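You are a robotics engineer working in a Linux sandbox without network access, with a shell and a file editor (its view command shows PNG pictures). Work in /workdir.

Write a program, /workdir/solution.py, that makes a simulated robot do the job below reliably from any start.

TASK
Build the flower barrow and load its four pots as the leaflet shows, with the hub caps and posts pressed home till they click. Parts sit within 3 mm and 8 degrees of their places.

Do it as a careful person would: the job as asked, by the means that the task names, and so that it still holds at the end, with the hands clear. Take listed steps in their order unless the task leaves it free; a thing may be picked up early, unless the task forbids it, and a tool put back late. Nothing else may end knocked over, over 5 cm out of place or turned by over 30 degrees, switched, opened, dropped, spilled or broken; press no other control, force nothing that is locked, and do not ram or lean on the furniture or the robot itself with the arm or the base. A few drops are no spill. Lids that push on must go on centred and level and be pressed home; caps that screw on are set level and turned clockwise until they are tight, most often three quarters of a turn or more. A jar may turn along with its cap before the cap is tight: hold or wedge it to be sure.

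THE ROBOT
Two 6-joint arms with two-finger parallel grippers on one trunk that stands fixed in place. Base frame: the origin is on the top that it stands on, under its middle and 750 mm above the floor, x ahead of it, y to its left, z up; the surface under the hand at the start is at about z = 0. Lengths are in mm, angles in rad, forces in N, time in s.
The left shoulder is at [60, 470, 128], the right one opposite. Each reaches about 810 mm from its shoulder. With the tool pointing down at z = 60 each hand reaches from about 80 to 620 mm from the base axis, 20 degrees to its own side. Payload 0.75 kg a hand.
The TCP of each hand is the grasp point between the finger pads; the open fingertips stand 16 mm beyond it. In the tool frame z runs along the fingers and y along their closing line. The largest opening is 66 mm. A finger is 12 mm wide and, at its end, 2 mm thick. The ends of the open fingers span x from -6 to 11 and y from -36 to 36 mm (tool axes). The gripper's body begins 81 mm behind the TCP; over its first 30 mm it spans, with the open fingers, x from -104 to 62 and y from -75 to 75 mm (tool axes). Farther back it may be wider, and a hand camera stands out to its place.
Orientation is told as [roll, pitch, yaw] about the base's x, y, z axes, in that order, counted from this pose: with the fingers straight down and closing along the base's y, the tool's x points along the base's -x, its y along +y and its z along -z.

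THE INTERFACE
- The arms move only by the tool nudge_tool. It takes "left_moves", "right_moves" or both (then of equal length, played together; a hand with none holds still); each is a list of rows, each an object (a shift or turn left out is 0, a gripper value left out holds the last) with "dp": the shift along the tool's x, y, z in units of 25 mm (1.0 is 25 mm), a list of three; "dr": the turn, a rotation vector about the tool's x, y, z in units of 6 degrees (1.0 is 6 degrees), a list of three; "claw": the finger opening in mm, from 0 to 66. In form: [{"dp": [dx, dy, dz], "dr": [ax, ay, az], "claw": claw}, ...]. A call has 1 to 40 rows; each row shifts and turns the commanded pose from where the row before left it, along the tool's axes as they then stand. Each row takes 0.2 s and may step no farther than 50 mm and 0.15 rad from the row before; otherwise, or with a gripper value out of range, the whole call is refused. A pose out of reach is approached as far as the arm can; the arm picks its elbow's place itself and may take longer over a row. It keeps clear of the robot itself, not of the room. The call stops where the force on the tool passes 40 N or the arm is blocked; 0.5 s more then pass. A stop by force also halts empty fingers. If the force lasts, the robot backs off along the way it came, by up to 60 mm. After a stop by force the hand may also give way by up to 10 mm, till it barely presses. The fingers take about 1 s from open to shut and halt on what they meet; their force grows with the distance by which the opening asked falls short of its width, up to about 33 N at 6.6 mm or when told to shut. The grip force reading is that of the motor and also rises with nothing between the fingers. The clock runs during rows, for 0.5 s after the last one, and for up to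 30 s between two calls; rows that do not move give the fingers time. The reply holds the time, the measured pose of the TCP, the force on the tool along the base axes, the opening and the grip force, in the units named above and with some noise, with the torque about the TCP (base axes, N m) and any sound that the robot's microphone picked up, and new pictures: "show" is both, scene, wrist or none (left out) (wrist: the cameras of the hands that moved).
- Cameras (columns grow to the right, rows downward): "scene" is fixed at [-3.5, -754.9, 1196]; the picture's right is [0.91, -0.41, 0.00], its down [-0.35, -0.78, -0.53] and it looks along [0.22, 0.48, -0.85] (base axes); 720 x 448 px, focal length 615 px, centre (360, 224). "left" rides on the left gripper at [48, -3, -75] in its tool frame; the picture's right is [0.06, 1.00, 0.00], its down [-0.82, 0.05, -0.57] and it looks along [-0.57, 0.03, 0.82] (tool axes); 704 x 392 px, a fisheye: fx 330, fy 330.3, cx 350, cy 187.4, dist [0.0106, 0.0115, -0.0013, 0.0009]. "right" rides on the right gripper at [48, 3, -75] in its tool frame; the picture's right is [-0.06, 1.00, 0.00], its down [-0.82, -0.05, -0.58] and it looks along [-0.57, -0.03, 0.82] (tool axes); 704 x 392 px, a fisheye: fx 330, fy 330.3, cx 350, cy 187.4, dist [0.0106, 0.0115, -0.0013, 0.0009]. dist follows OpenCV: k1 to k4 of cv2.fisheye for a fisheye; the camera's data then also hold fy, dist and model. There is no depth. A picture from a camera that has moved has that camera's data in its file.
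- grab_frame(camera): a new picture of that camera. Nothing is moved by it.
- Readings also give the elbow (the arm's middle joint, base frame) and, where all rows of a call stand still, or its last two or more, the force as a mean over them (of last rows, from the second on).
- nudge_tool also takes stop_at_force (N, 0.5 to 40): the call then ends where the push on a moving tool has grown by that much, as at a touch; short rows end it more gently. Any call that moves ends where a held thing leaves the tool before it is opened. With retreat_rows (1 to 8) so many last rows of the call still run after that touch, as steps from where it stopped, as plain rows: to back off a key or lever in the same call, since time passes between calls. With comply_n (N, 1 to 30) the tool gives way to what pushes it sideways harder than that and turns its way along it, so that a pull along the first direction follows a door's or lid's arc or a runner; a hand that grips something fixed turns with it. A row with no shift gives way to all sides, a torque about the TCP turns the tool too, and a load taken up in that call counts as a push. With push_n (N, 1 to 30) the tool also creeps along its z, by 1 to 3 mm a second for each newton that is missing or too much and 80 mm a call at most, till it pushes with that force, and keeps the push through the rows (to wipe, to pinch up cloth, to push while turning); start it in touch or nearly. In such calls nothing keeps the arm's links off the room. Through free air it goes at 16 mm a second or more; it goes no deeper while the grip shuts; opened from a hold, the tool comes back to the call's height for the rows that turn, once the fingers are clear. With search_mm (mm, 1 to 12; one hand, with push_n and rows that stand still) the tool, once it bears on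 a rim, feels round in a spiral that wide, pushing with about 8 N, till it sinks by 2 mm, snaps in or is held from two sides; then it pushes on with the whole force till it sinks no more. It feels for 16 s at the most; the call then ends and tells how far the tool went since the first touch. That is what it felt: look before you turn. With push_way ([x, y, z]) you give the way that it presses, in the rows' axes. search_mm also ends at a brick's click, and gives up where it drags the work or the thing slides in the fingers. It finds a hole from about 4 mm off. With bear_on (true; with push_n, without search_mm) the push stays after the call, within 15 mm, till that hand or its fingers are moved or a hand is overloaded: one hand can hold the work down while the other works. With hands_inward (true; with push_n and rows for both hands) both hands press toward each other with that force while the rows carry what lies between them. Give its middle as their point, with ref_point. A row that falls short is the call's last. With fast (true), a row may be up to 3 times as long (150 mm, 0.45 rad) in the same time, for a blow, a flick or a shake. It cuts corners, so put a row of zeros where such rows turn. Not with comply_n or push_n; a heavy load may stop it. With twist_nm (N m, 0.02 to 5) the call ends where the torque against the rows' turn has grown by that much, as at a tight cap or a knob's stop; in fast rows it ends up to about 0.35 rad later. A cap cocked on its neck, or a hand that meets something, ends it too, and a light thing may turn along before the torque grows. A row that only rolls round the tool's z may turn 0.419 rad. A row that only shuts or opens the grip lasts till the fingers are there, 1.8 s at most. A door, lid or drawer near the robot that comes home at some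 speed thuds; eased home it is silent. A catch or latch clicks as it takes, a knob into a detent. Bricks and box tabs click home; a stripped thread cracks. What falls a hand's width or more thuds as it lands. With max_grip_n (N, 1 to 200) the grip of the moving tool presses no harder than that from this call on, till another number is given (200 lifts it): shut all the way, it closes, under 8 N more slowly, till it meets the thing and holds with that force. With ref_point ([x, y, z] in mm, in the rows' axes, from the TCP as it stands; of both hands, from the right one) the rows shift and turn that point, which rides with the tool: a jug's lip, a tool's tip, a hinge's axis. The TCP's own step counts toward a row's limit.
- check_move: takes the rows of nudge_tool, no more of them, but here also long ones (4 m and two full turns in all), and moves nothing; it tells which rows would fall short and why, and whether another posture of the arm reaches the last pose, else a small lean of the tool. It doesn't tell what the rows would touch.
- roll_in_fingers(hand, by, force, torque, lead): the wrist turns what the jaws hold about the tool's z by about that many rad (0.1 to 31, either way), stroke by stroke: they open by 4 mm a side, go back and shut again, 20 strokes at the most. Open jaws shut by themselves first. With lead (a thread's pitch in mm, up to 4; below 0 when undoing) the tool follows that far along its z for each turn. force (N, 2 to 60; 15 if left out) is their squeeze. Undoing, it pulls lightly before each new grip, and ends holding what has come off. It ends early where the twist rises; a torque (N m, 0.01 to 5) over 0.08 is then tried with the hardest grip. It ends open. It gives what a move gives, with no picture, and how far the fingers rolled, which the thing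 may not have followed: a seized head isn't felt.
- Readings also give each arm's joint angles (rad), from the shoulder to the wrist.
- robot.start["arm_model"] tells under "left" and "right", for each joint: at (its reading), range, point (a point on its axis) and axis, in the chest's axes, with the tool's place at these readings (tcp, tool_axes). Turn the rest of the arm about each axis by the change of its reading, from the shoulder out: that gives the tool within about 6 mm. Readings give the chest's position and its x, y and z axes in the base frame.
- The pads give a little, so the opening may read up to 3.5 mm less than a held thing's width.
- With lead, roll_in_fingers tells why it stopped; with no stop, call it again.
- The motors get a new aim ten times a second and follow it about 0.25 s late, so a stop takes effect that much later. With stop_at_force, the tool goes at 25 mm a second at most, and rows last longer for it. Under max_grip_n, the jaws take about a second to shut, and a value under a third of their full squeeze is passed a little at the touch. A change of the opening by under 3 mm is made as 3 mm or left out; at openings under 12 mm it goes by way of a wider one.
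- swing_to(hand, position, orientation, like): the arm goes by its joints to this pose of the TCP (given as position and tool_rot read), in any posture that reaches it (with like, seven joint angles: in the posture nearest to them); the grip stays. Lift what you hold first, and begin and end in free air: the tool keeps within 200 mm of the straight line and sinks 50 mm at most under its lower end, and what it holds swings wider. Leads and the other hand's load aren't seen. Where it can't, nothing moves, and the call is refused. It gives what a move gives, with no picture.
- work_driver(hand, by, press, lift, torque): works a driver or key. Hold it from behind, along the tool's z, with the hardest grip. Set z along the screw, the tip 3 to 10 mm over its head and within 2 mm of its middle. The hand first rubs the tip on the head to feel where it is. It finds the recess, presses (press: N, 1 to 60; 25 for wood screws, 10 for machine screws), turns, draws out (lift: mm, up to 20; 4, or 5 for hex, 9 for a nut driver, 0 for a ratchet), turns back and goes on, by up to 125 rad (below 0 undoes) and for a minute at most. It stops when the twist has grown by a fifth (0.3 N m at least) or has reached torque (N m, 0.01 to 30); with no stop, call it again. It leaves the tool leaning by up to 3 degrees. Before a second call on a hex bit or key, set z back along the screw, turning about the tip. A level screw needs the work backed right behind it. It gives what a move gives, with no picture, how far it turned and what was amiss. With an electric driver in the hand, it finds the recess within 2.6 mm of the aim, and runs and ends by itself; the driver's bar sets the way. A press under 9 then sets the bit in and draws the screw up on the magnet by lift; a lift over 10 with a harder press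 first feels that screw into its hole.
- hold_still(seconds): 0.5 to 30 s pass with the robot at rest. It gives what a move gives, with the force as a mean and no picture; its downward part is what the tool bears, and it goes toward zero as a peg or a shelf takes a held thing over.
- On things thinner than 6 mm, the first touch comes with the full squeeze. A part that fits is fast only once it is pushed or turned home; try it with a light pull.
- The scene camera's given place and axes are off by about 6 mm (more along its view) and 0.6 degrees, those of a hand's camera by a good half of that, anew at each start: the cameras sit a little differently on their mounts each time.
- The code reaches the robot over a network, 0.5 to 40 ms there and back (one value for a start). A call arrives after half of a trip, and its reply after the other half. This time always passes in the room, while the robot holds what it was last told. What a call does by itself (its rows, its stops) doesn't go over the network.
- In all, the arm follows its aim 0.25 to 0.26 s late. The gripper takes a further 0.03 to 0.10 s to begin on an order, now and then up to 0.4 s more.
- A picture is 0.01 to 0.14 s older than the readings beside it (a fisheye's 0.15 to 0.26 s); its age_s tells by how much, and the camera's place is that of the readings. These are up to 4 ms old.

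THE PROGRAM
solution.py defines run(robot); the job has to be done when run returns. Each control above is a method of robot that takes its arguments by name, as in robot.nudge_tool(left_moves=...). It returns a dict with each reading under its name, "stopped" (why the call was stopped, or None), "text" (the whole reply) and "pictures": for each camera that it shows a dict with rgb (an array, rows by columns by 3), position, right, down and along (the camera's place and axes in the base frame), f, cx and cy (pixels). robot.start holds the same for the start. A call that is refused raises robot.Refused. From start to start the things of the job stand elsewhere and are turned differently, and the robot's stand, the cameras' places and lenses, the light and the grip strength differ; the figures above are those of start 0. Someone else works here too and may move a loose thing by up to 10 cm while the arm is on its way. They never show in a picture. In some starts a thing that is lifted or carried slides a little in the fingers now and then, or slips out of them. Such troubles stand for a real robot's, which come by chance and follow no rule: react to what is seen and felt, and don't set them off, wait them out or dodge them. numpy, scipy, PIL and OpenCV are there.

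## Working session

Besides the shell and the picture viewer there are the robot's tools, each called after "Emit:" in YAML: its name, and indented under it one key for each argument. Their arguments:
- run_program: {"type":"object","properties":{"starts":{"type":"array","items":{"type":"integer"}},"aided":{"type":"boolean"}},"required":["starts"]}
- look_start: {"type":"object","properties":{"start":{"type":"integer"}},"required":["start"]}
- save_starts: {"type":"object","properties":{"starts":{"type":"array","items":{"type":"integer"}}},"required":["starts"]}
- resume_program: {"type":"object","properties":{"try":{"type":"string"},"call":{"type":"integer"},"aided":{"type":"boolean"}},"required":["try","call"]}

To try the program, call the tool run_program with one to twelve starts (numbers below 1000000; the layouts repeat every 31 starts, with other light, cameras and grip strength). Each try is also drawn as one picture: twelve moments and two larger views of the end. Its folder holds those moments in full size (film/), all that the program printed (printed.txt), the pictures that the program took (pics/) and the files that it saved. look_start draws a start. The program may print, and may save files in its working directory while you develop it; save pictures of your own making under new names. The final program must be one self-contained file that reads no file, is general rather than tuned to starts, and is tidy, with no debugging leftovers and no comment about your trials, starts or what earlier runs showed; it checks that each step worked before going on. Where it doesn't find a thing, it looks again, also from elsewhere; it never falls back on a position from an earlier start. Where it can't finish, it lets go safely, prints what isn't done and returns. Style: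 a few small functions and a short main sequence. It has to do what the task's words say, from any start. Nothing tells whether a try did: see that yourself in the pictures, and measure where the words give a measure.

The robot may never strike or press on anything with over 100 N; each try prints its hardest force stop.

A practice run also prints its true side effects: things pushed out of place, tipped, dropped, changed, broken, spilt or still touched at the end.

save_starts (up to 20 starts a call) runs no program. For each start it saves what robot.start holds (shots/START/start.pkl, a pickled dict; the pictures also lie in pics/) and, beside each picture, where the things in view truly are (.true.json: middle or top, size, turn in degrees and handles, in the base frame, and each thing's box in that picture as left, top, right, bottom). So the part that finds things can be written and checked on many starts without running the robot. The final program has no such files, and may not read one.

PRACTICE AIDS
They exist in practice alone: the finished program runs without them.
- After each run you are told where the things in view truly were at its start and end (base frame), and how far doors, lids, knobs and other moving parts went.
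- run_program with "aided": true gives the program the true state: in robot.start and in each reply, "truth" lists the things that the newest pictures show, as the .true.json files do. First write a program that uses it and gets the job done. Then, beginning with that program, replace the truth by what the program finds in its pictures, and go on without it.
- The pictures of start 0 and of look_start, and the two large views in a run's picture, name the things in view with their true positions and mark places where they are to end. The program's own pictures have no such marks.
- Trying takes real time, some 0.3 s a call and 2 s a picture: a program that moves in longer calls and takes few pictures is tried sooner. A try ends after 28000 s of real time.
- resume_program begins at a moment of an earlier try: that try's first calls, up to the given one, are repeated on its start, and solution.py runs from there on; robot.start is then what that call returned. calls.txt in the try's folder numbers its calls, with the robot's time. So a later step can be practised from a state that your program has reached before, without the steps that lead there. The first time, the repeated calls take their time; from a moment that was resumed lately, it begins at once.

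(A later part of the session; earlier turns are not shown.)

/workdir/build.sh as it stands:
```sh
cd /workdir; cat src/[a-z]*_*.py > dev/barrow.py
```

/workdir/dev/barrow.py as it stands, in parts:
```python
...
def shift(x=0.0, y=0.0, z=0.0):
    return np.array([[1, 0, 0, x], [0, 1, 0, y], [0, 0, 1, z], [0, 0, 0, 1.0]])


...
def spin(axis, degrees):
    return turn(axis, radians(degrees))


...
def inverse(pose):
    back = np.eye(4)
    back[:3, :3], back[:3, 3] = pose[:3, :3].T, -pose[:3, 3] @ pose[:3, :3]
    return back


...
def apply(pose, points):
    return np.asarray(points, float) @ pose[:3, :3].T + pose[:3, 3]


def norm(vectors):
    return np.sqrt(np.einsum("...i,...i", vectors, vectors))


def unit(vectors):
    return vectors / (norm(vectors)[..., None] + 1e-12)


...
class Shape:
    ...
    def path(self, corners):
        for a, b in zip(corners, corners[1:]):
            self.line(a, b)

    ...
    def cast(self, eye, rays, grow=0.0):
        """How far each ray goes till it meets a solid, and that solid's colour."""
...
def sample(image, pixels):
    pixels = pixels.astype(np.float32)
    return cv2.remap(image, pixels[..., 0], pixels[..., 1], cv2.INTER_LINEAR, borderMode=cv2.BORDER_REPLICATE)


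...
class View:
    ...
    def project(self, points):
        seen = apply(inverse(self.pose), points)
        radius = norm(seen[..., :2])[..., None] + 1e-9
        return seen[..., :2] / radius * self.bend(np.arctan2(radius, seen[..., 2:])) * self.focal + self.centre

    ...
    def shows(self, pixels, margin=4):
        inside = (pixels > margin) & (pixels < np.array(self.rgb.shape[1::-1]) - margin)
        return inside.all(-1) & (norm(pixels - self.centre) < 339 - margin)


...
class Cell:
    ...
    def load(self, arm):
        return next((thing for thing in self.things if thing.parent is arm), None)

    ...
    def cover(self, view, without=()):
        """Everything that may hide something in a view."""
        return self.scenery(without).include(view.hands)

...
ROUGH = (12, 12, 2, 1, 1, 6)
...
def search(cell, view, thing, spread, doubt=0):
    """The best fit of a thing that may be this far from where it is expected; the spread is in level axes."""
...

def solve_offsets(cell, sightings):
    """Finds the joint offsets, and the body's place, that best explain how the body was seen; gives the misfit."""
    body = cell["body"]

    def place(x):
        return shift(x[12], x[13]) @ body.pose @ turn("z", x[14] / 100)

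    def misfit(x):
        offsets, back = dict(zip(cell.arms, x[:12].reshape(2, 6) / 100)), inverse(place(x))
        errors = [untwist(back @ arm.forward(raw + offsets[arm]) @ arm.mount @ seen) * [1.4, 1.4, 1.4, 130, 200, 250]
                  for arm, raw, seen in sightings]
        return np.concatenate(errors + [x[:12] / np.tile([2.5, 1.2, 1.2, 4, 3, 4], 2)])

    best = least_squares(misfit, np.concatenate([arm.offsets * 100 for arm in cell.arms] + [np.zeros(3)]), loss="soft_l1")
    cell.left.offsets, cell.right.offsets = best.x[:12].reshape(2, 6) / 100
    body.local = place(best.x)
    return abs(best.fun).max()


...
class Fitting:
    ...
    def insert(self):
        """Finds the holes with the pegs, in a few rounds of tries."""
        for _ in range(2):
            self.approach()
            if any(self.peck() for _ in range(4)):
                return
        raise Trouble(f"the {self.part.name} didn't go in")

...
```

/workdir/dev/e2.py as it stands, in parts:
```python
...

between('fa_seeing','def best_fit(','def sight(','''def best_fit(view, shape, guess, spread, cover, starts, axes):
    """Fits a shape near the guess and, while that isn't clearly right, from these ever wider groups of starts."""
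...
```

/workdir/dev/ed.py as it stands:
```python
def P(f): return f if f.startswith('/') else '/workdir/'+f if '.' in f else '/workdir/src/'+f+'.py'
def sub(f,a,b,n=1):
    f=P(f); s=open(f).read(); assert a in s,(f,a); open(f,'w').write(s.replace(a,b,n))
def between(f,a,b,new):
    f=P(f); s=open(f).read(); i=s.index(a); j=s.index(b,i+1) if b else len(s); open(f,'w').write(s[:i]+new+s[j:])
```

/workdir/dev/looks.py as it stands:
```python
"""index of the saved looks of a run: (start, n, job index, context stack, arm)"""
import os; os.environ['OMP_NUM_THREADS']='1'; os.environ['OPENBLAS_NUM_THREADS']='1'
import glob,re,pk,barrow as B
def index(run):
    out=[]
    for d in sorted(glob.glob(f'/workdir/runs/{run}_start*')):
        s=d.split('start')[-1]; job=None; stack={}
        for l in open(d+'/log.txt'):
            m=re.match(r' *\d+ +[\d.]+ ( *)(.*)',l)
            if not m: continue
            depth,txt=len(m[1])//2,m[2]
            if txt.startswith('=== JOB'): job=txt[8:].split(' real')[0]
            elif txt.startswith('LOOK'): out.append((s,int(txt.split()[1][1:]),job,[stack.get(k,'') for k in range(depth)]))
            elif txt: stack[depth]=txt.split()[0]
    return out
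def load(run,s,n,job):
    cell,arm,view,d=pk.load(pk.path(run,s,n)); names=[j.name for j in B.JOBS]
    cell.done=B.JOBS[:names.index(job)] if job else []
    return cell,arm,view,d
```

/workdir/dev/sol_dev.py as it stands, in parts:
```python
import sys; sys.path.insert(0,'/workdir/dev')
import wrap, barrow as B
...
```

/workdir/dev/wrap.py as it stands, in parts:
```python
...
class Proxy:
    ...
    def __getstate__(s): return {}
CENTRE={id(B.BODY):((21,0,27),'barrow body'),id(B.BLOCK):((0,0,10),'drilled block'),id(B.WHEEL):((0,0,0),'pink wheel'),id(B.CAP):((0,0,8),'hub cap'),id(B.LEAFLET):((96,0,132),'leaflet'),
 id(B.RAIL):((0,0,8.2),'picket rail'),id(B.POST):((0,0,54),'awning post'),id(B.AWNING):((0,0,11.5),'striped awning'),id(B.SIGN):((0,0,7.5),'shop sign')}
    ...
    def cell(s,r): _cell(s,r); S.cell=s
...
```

View /workdir/v/a.png

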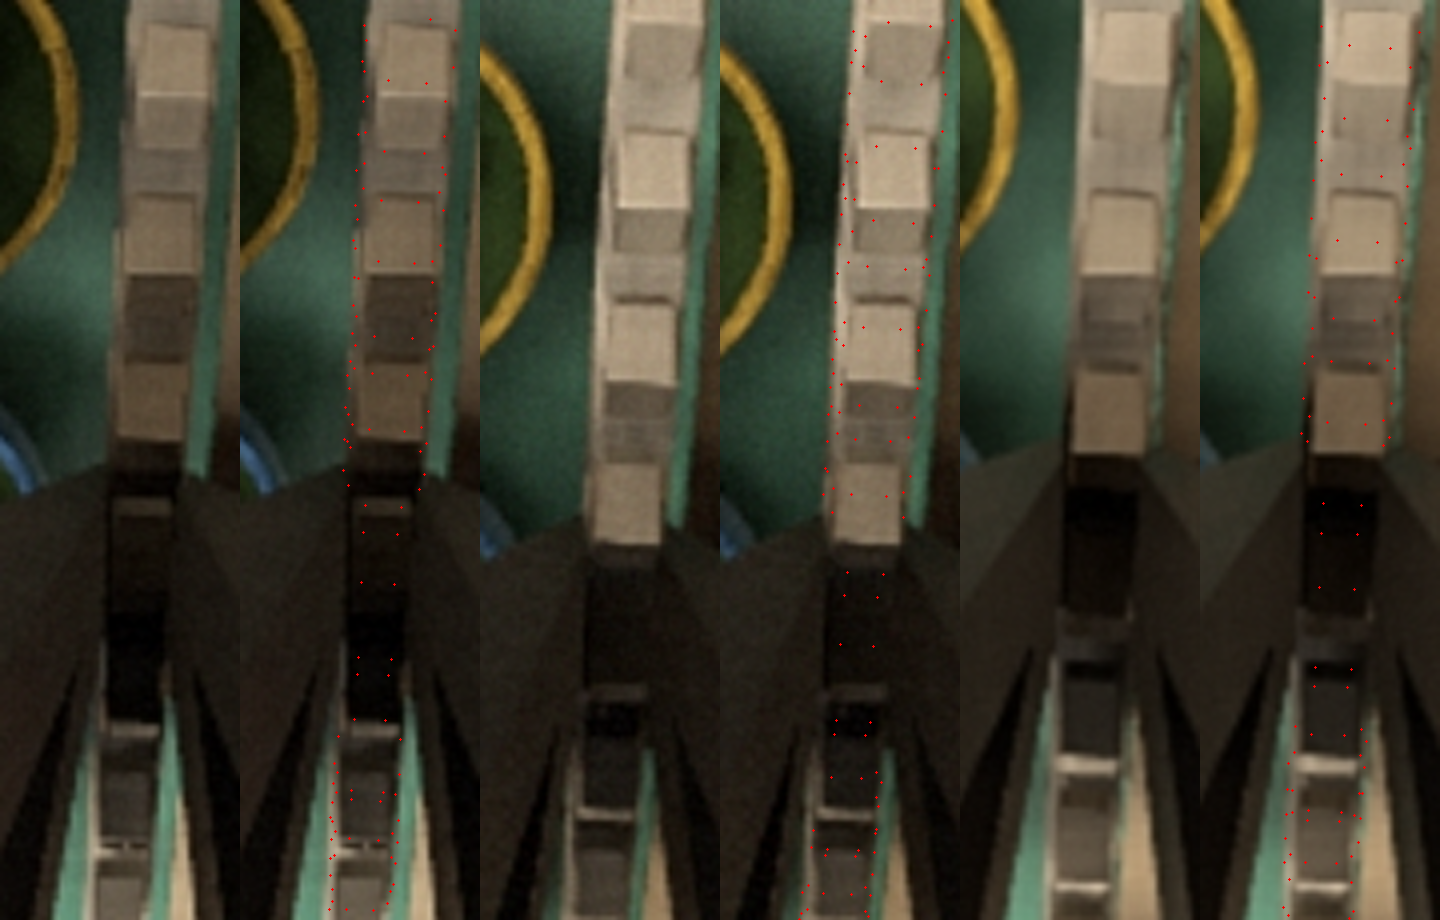

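```bash
cd /workdir; cat > /tmp/e3.py <<'E'
import sys; sys.path.insert(0,'/workdir/dev')
from ed import *
sub('fa_seeing','''def solve_offsets''','''def match_face(cell, view, rail):
    """Finds a rail that is seen from the side by the even shade of its face: (how well that suits, its pose)."""
    eye = apply(inverse(rail.pose), view.pose[:3, 3])
    x, z = np.meshgrid(np.arange(-112, 112.1, 0.5), np.arange(-22, 38.1, 0.5))
    spots = np.dstack([x, np.full_like(x, 2.6 * np.sign(eye[1])), z])
    rays, depth, core = unit(spots - eye).reshape(-1, 3), norm(spots - eye), np.s_[20:-20, 36:-36]
    hit = rail.kind.shape.cast(eye, rays)[0].reshape(x.shape)
    hidden = cell.cover(view, [rail]).cast(view.pose[:3, 3], rays @ rail.pose[:3, :3].T, 1)[0].reshape(x.shape) < depth
    shown = view.shows(view.project(apply(rail.pose, spots))) & ~hidden
    face, round_it = (shown & (abs(hit - depth) < 1.5))[core], (shown & np.isinf(hit))[core]
    pattern, found = (face / (face.sum() + 500) - round_it / (round_it.sum() + 500)).astype(np.float32), []
    for tilt in np.arange(-8, 8.1, 0.5):
        pose = rail.pose @ spin("y", tilt)
        colours = np.log(sample(view.rgb, view.project(apply(pose, spots))) + 20)
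        alike = np.exp(-norm(colours - np.median(colours[core][face], 0)) ** 2 / 0.08).astype(np.float32)
        _, score, _, (i, j) = cv2.minMaxLoc(cv2.matchTemplate(alike, pattern, cv2.TM_CCORR))
        found.append((score, pose @ shift(i / 2 - 18, 0, j / 2 - 10)))
    return max(found, key=first)


def solve_offsets''')
E
python /tmp/e3.py; sh build.sh; cat > dev/t9.py <<'E'
import looks,wrap,numpy as np,time
from barrow import *
from multiprocessing import Pool
def one(e):
    s,n,job,st=e; cell,arm,view,d=looks.load('022',s,n,job); b=cell['body']; p=cell[job]
    f=search(cell,view,b,ROUGH,10); view.pose=b.pose@inverse(f.pose)@view.pose
    tb=[x for x in d['truth'] if 'barrow body' in x['name']][0]; eb=apply(b.pose,(21,0,27))-tb['centre']
    tr=min([x for x in d['truth'] if 'picket' in x['name']],key=lambda x:norm(x['centre']-p.pose[:3,3]))
    t=time.process_time(); q,P=match_face(cell,view,p); t=time.process_time()-t
    er=lambda P:(apply(P,(0,0,8.2))-tr['centre']-eb)@p.pose[:3,:3]
    return '%2s %3d e0 %s -> %.2f %s tilt %.1f/%s side %.2f'%(s,n,er(p.pose),q,er(P),np.degrees(np.arcsin(abs(P[2,0]))),tr['tilt'],abs(unit(apply(inverse(P),view.pose[:3,3]))[1]))+' %.1fs'%t
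L=[e for e in looks.index('022') if e[2] in('rail 1','rail 2') and 'witness' in e[3]]; L=[e for e in L if e[0]!='15']+[e for e in L if e[0]=='15'][::5]
with Pool(2) as p: print('\n'.join(p.map(one,L)))
E
cd dev; python t9.py | cut -c1-130
```

```text
 1  83 e0 [-4.2  0.5  3.2] -> 0.63 [-1.3  0.5  1. ] tilt 0.3/0 side 0.73 0.5s
 1  98 e0 [ 0.3 -0.5  0.9] -> 0.44 [ 4.6 -0.5  0.4] tilt 0.7/0 side 0.78 0.3s
13  82 e0 [-1.9  1.1 -4.8] -> 0.50 [-1.   1.1 -0.3] tilt 0.6/1 side 0.78 0.3s
13  89 e0 [0.9 0.9 2.8] -> 0.55 [-0.6  0.9  0.8] tilt 0.9/1 side 0.76 0.3s
13 102 e0 [-3.6  1.2  2.4] -> 0.42 [2.2 1.2 0.6] tilt 2.5/2 side 0.76 0.3s
17  85 e0 [ 2.8  0.8 -5.3] -> 0.48 [0.9 0.8 0.2] tilt 0.2/0 side 0.82 0.4s
17  92 e0 [-2.8  0.1  1.6] -> 0.45 [ 4.7  0.1 -0.4] tilt 0.4/0 side 0.76 0.4s
17 102 e0 [-4.7 -0.3 -3.2] -> 0.54 [ 0.4 -0.3  0.8] tilt 0.1/1 side 0.66 0.4s
18  83 e0 [-4.2  1.4 -3.2] -> 0.46 [1.6 1.4 1.2] tilt 1.1/1 side 0.78 0.3s
18 101 e0 [ 4.  -0.5 -1.6] -> 0.47 [ 1.1 -0.5  0.5] tilt 0.6/1 side 0.72 0.3s
 2  90 e0 [3.9 0.3 2.9] -> 0.48 [0.6 0.3 0.7] tilt 0.0/0 side 0.80 0.3s
 2 110 e0 [16.2 -0.4 -3.9] -> 0.37 [-0.1 -0.4 -1.4] tilt 0.8/1 side 0.72 0.4s
 2 124 e0 [-5.3 -0.6 -3.5] -> 0.61 [-0.6 -0.6 -0.6] tilt 1.1/2 side 0.67 0.3s
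 2 136 e0 [-0.2  0.1  2.4] -> 0.02 [10.1  0.1 14. ] tilt 8.5/3 side 0.83 0.3s
20  93 e0 [-2.1 -0.5 -4.4] -> 0.39 [-0.7 -0.5  1.1] tilt 0.0/0 side 0.76 0.3s
20 112 e0 [-0.7  0.9  1.5] -> 0.56 [-1.9  0.9  0.5] tilt 0.2/0 side 0.74 0.4s
22  97 e0 [-3.7  0.5  3. ] -> 0.56 [-0.4  0.5  0.4] tilt 0.2/0 side 0.79 0.3s
22 110 e0 [-0.6 -0.6  1.6] -> 0.44 [ 3.8 -0.6  0.2] tilt 0.5/1 side 0.73 0.3s
23  95 e0 [ 2.4  0.3 -4.7] -> 0.47 [-1.6  0.3  0.3] tilt 0.8/1 side 0.77 0.3s
23 110 e0 [ 2.7 -0.   7. ] -> 0.52 [ 1.4 -0.   0.2] tilt 7.2/7 side 0.63 0.3s
 5  92 e0 [ 0.3  0.7 -2.5] -> 0.08 [-14.3   0.7 -14.6] tilt 6.3/0 side 0.79 0.3s
 5 102 e0 [ 1.  -0.1 -2.4] -> 0.15 [-14.1  -0.1 -14.5] tilt 6.7/1 side 0.75 0.3s
 5 125 e0 [ 0.4 -0.3 -2.3] -> 0.41 [-1.4 -0.3  1.6] tilt 0.2/0 side 0.64 0.4s
 5 139 e0 [3.  0.8 0.4] -> 0.36 [3.9 0.8 1.4] tilt 2.7/3 side 0.68 0.4s
 7  84 e0 [2.5 0.  1.9] -> 0.61 [-0.2  0.   0.3] tilt 0.4/0 side 0.79 0.3s
 7  94 e0 [3.6 0.3 4.6] -> 0.47 [1.8 0.3 0.2] tilt 2.4/2 side 0.78 0.4s
 7 104 e0 [ 7.6 -0.3 -1.8] -> 0.55 [ 2.7 -0.3  0.6] tilt 0.5/1 side 0.79 0.3s
 7 119 e0 [3.  0.6 0.8] -> 0.51 [1.2 0.6 0.3] tilt 0.3/1 side 0.80 0.3s
 9  86 e0 [0.  0.6 5.4] -> 0.49 [-0.3  0.6 -0. ] tilt 0.1/0 side 0.77 0.3s
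 9 101 e0 [-4.1 -0.1 -2.2] -> 0.37 [-7.2 -0.1  0.4] tilt 1.3/2 side 0.78 0.3s
15 105 e0 [13.9 -0.1  2.2] -> 0.73 [ 0.3 -0.1  2.6] tilt 4.2/4 side 0.52 0.4s
15 161 e0 [22.4 -0.4  4.3] -> 0.50 [ 8.  -0.4  0.8] tilt 0.6/3 side 0.77 0.4s
15 228 e0 [14.  -0.2  0. ] -> 0.21 [ 4.4 -0.2 -1.9] tilt 4.1/3 side 0.75 0.3s
```

```bash
cd /workdir; wc -l src/*.py; cat build.sh; ls dev | head -60
```

```text
  106 src/a_geometry.py
  223 src/b_shapes.py
  144 src/c_vision.py
  244 src/d_arm.py
  276 src/e_things.py
  159 src/fa_seeing.py
  197 src/fb_finding.py
  292 src/g_skills.py
  271 src/h_plans.py
  113 src/i_main.py
 2025 total
cd /workdir; cat src/[a-z]*_*.py > dev/barrow.py
__pycache__
barrow.py
barrow_v1.py
base.py
body.pkl
col.py
d1.py
d2.py
d3.py
det.py
det2.py
dry.py
e1.py
e2.py
e3.py
e4.py
e5.py
e6.py
e7.py
ed.py
fing.pkl
k.py
kin.pkl
leaf.py
leaf2.py
leaf3.py
looks.py
moves.py
one.py
pecks.py
pk.py
plot.py
prof.py
qs.py
refit.py
res.py
shapes.py
sol_dev.py
st.py
t1.py
t10.py
t11.py
t12.py
t13.py
t14.py
t15.py
t2.py
t3.py
t4.py
t5.py
t6.py
t7.py
t8.py
t9.py
tint.py
tr.py
vis.py
world.py
wrap.py
```

```bash
cd /workdir; cat src/a_geometry.py src/b_shapes.py
```

```text
"""Builds the flower barrow and loads its pots.

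Every part has a model of its edges. A hand's camera fits these models to find
the parts, to see how one lies in the fingers and to check that it is seated.
Lengths are in mm; poses are 4 x 4 matrices.
"""
from contextlib import suppress
from copy import copy
from functools import cache
from itertools import islice, product
from math import acos, atan2, cos, hypot, pi, radians, sin

import cv2
import numpy as np
from scipy.optimize import least_squares
from scipy.spatial import ConvexHull
from scipy.spatial.distance import cdist


class Trouble(Exception):
    """A step didn't work out, and may be tried again."""


class NoWay(Trouble):
    """An arm can't get past what is round it."""


def first(entry):
    return entry[0]


# ---------------------------------------------------------------- poses

def shift(x=0.0, y=0.0, z=0.0):
    return np.array([[1, 0, 0, x], [0, 1, 0, y], [0, 0, 1, z], [0, 0, 0, 1.0]])


def turn(axis, angle):
    pose, i, j = np.eye(4), *{"x": (1, 2), "y": (2, 0), "z": (0, 1)}[axis]
    pose[i, i] = pose[j, j] = cos(angle)
    pose[j, i], pose[i, j] = sin(angle), -sin(angle)
    return pose


def spin(axis, degrees):
    return turn(axis, radians(degrees))


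def twist(six):
    """The pose of a shift and a rotation vector."""
    pose = shift(*six[:3])
    pose[:3, :3] = cv2.Rodrigues(np.array(six[3:], float))[0]
    return pose


def untwist(pose):
    rot = pose[:3, :3]
    axis = np.array([rot[2, 1] - rot[1, 2], rot[0, 2] - rot[2, 0], rot[1, 0] - rot[0, 1]]) / 2
    angle = atan2(norm(axis), (rot.trace() - 1) / 2)
    vector = axis * angle / (norm(axis) + 1e-12) if angle < 3 else cv2.Rodrigues(rot)[0].ravel()
    return np.concatenate([pose[:3, 3], vector])


def inverse(pose):
    back = np.eye(4)
    back[:3, :3], back[:3, 3] = pose[:3, :3].T, -pose[:3, 3] @ pose[:3, :3]
    return back


def rigid(pose):
    """The pose without the distortion that rounding leaves in long products."""
    u, _, v = np.linalg.svd(pose[:3, :3])
    return np.block([[u @ v, pose[:3, 3:]], [0, 0, 0, 1]])


def apply(pose, points):
    return np.asarray(points, float) @ pose[:3, :3].T + pose[:3, 3]


def norm(vectors):
    return np.sqrt(np.einsum("...i,...i", vectors, vectors))


def unit(vectors):
    return vectors / (norm(vectors)[..., None] + 1e-12)


def apart(one, other):
    return norm(one[:3, 3] - other[:3, 3])


def heading(pose):
    return atan2(pose[1, 0], pose[0, 0])


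def level(pose, height=0.0):
    """The pose as it would be, standing upright at this height."""
    return shift(pose[0, 3], pose[1, 3], height) @ turn("z", heading(pose))


def circle(centre, axis, radius, count):
    u = unit(np.cross(axis, [1, 0, 0] if abs(axis[0]) < 0.9 else [0, 1, 0]))
    angles = np.arange(count)[:, None] * 2 * pi / count
    return centre + radius * (u * np.cos(angles) + np.cross(axis, u) * np.sin(angles))


# ---------------------------------------------------------------- shapes

PLAIN, WOOD, WHITE, GREY, TAN, PRINT, INK, PALE, GREEN, MOSS, PINK, BLUE, PURPLE, YELLOW, DARK = range(1, 16)
X, Y, Z = np.eye(3)
SIDES = (1, -1)


class Shape:
    """Convex solids and the edges to be seen on them."""

    def __init__(self, step=3.0):
        self.step, self.tubes, self.colours = step, [], np.zeros(0, int)
        self.points, self.tangents = np.zeros((0, 3)), np.zeros((0, 3))
        self.planes, self.balls = np.zeros((0, 26, 4)), np.zeros((0, 4))

    def edge(self, points, tangents):
        self.points = np.vstack([self.points, points])
        self.tangents = np.vstack([self.tangents, np.broadcast_to(tangents, points.shape)])

    def dots(self, a, b, step=None):
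        a, b = np.array(a, float), np.array(b, float)
        count = max(1, int(norm(b - a) / (step or self.step) + 0.37))
        return a + np.outer((np.arange(count) + 0.5) / count, b - a), np.tile(unit(b - a), (count, 1))

    def line(self, a, b, step=None):
        self.edge(*self.dots(a, b, step))

    def path(self, corners):
        for a, b in zip(corners, corners[1:]):
            self.line(a, b)

    def ring(self, centre, axis, radius):
        points = circle(centre, axis, radius, max(14, int(2 * pi * radius / self.step)))
        self.edge(points, unit(np.cross(axis, points - centre)))

    def solid(self, corners, colour=PLAIN):
        planes = np.unique(ConvexHull(corners).equations.round(3), axis=0)
        centre = np.mean(corners, axis=0)
        self.planes = np.concatenate([self.planes, np.resize(planes, (1, 26, 4))])
        self.balls = np.vstack([self.balls, [*centre, norm(corners - centre).max()]])
        self.colours = np.append(self.colours, colour)

    def prism(self, face, depth, colour=PLAIN, edges=True):
        face = np.array(face, float)
        self.solid(np.vstack([face, face + depth]), colour)
        for i in range(len(face) * edges):
            self.line(face[i - 1], face[i])
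            self.line(face[i - 1] + depth, face[i] + depth)
            self.line(face[i], face[i] + depth)

    def box(self, xs, ys, zs, colour=PLAIN, edges=True):
        face = [(xs[i], ys[j], zs[0]) for i, j in ((0, 0), (1, 0), (1, 1), (0, 1))]
        self.prism(face, (zs[1] - zs[0]) * Z, colour, edges)

    def tube(self, a, b, radii, colour=PLAIN, rims=(1, 1), sides=True):
        a, b, radii = np.array(a, float), np.array(b, float), np.resize(radii, 2)
        self.solid(np.vstack([circle(end, unit(b - a), r, 24) for end, r in zip((a, b), radii)]), colour)
        for end, radius, rim in zip((a, b), radii, rims):
            if rim:
                self.ring(end, unit(b - a), radius)
        self.tubes += [(a, b, *radii)] * sides

    def include(self, other, pose=np.eye(4), edges=False):
        """Adds the solids of another shape and, if asked, half of its edge points."""
        if edges:
            self.edge(apply(pose, other.points[::2]), other.tangents[::2] @ pose[:3, :3].T)
            self.tubes = self.tubes + [(apply(pose, a), apply(pose, b), *radii) for a, b, *radii in other.tubes]
        self.planes = np.concatenate([self.planes, other.planes @ inverse(pose)])
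        self.balls = np.vstack([self.balls, np.c_[apply(pose, other.balls[:, :3]), other.balls[:, 3]]])
        self.colours = np.append(self.colours, other.colours)
        return self

    def outline(self, eye):
        """All edge points with their tangents, with the flanks of the tubes as seen from the eye."""
        edges = [(self.points, self.tangents)]
        for a, b, ra, rb in self.tubes:
            axis = unit(b - a)
            out = eye - a - (eye - a) @ axis * axis
            c = np.clip((ra + (rb - ra) * (eye - a) @ axis / norm(b - a)) / (norm(out) + 1e-9), -1, 1)
            for side in SIDES:
                flank = c * unit(out) + side * np.sqrt(1 - c * c) * np.cross(axis, unit(out))
                edges.append(self.dots(a + ra * flank, b + rb * flank, min(self.step, norm(b - a) / 9)))
        return np.vstack([e[0] for e in edges]), np.vstack([e[1] for e in edges])

    def cast(self, eye, rays, grow=0.0):
        """How far each ray goes till it meets a solid, and that solid's colour."""
        centres = self.balls[:, :3] - eye
        ray, solid = np.nonzero((rays @ centres.T) ** 2 > norm(centres) ** 2 - (self.balls[:, 3] + 2 * abs(grow)) ** 2)
        planes = self.planes.T.astype(np.float32)
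        slope = sum(planes[k].take(solid, 1) * rays[ray, k].astype(np.float32) for k in range(3)) + 1e-9
        cuts = (grow - self.planes @ np.append(eye, 1)).T.astype(np.float32).take(solid, 1) / slope
        enter, leave = (cuts * (slope < 0)).max(0), np.where(slope > 0, cuts, np.inf).min(0)
        hits = np.flatnonzero(enter < leave)
        hits = hits[np.argsort(-enter[hits])]
        depth, colour = np.full(len(rays), np.inf), np.zeros(len(rays), int)
        depth[ray[hits]], colour[ray[hits]] = enter[hits], self.colours[solid[hits]]
        return depth, colour


def body_shape():
    s = Shape(3)
    s.box((-120, 120), (-40, 40), (43, 54), GREEN)
    s.box((-64, -46), (-40, 40), (0, 43), GREEN)
    for k in SIDES:
        for x, y, radius in ((108, 0, 3.7), (65, 32, 2.8), (65, -32, 2.8), (25, 0, 15), (75, 0, 15)):
            s.ring((k * x, y, 53.8), Z, radius)
        s.tube((-55, 40 * k, 30), (-55, 52 * k, 30), 8, rims=(0, 1))
        s.tube((-55, 52 * k, 30), (-55, 68 * k, 30), 3, rims=(0, 1))
        s.tube((95, 30 * k, 0), (95, 30 * k, 43), 6, GREEN, rims=(1, 0))
        s.tube((120, 28 * k, 48.5), (162, 28 * k, 48.5), 3.7, rims=(0, 1))
    return s


def block_shape():
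    s = Shape(4)
    s.box((-85, 85), (-100, 100), (0, 20), TAN)
    return s


def wheel_shape():
    s = Shape(2.5)
    s.tube(-4 * Z, 4 * Z, 29, PINK)
    for k, radius in product(SIDES, (25.9, 23.6, 3.7)):
        s.ring(4 * k * Z, Z, radius)
    return s


def cap_shape():
    s = Shape(1.5)
    s.tube(0 * Z, 11.8 * Z, 8.9, BLUE)
    s.tube(11.8 * Z, 16 * Z, (8.9, 5), BLUE, rims=(0, 1))
    return s


def pot_shape(clay, flowers):
    s = Shape(2.5)
    s.tube(0 * Z, 26 * Z, (12.2, 18.6), clay, rims=(1, 0))
    s.tube(26 * Z, 35.2 * Z, (21, 21.5), clay)
    s.tube(35 * Z, 35.3 * Z, 19.6, MOSS, rims=(0, 1), sides=False)
    s.tube(36 * Z, 48 * Z, 16, rims=(0, 0), sides=False)
    s.tube(47 * Z, 48.5 * Z, 11, flowers, rims=(0, 0), sides=False)
    return s


def rail_shape():
    s, pitch = Shape(2.5), 12.46
    s.box((-85, 85), (-3, 3), (0, 5), WHITE, edges=False)
    s.box((-85, 85), (-3, 3), (15.3, 18.4), WHITE, edges=False)
    top = np.array([(-4.1, 0, 18.4), (-4.1, 0, 20.3), (0, 0, 24.5), (4.1, 0, 20.3), (4.1, 0, 18.4)])
    window = np.array([(4.1, 0, 5), (4.1, 0, 15.3), (pitch - 4.1, 0, 15.3), (pitch - 4.1, 0, 5), (4.1, 0, 5)])
    for x in (np.arange(14) - 6.5) * pitch:
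        s.prism(np.vstack([top[1:4], top[::4] - 13.4 * Z]) + (x, -2.5, 0), 5 * Y, WHITE, edges=False)
        for corner in top[1:4] + x * X:
            s.line(corner - 2.5 * Y, corner + 2.5 * Y)
        for k, outline in product(SIDES, [top] + [window] * bool(x < 80)):
            s.path(outline + (x, 2.5 * k, 0))
    for k in SIDES:
        s.path([(85, 3 * k, 0), (-85, 3 * k, 0), (-85, 3 * k, 18.4), (85, 3 * k, 18.4), (85, 3 * k, 0)])
        s.line((85 * k, -3, 0), (85 * k, 3, 0))
        s.tube((65 * k, 0, -8), (65 * k, 0, 0), 2.2, rims=(1, 0))
    return s


def post_shape():
    s = Shape(2.5)
    s.tube(0 * Z, 105 * Z, 6, TAN)
    s.tube(105 * Z, 116 * Z, 2.4, rims=(0, 0))
    s.tube(-8 * Z, 0 * Z, 3, rims=(0, 0))
    return s


def awning_shape():
    s = Shape(3)
    s.box((-122, 122), (-12, 12), (12, 23), WHITE)
    for k in SIDES:
        slope = [(0, y * k, z) for y, z in ((12, 21.9), (29.5, 12.2), (29.5, 9.2), (12, 18.9))]
        s.prism(slope - 122 * X, 244 * X, WHITE)
        s.box((-122, 122), sorted((27.5 * k, 29.5 * k)), (0, 11.2), edges=False)
        s.line((-122, 29.5 * k, 0), (122, 29.5 * k, 0))
        s.ring((108 * k, 0, 23), Z, 2.6)
        s.line((-10.3, 2.3 * k, 23), (10.3, 2.3 * k, 23), 1.5)
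        s.line((10.3 * k, -2.3, 23), (10.3 * k, 2.3, 23), 1.5)
        for x in np.arange(-3, 4) * 32.55 - 8.15:
            s.prism(slope + x * X + 0.05 * Z, 16.3 * X, PINK, edges=False)
            s.line(slope[0] + x * X, slope[1] + x * X)
            s.line(slope[0] + (x + 16.3) * X, slope[1] + (x + 16.3) * X)
    return s


def sign_shape():
    s = Shape(2)
    s.box((-35, 35), (-2, 2), (0, 24), GREEN)
    s.box((-10, 10), (-2, 2), (-9, 0), GREEN)
    return s


def leaflet_shape():
    s = Shape(8)
    s.prism([(0, -210, 0), (135, -210, 265), (193, -210, 0)], 420 * Y, PRINT, edges=False)
    return s


def finger_section(depth, opening, side):
    """The corners of a finger's cross-section at this tool z."""
    back = (15.5 - depth) / 50.5
    xs = max(-1.4 - 18.4 * back, -24), min(8.4 + 10 * back, 24)
    ys = -0.1 + 5.1 * back, min(2 + 22 * back, 33)
    return [(x, side * (opening / 2 + y), depth) for x in xs for y in ys]


def fingers_shape(opening):
    s = Shape(2)
    for side in SIDES:
        tip, middle = finger_section(15.5, opening, side), finger_section(-35, opening, side)
        root = [(x, side * (opening / 2 + y), -70) for x in (-32, 34) for y in (7, 45)]
        s.solid(np.array(tip + middle), DARK)
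        s.solid(np.array(middle + root), DARK)
        s.line(tip[0], tip[2], 0.7)
        s.line(tip[0], middle[0])
        s.line(tip[3], middle[3])
    return s
```

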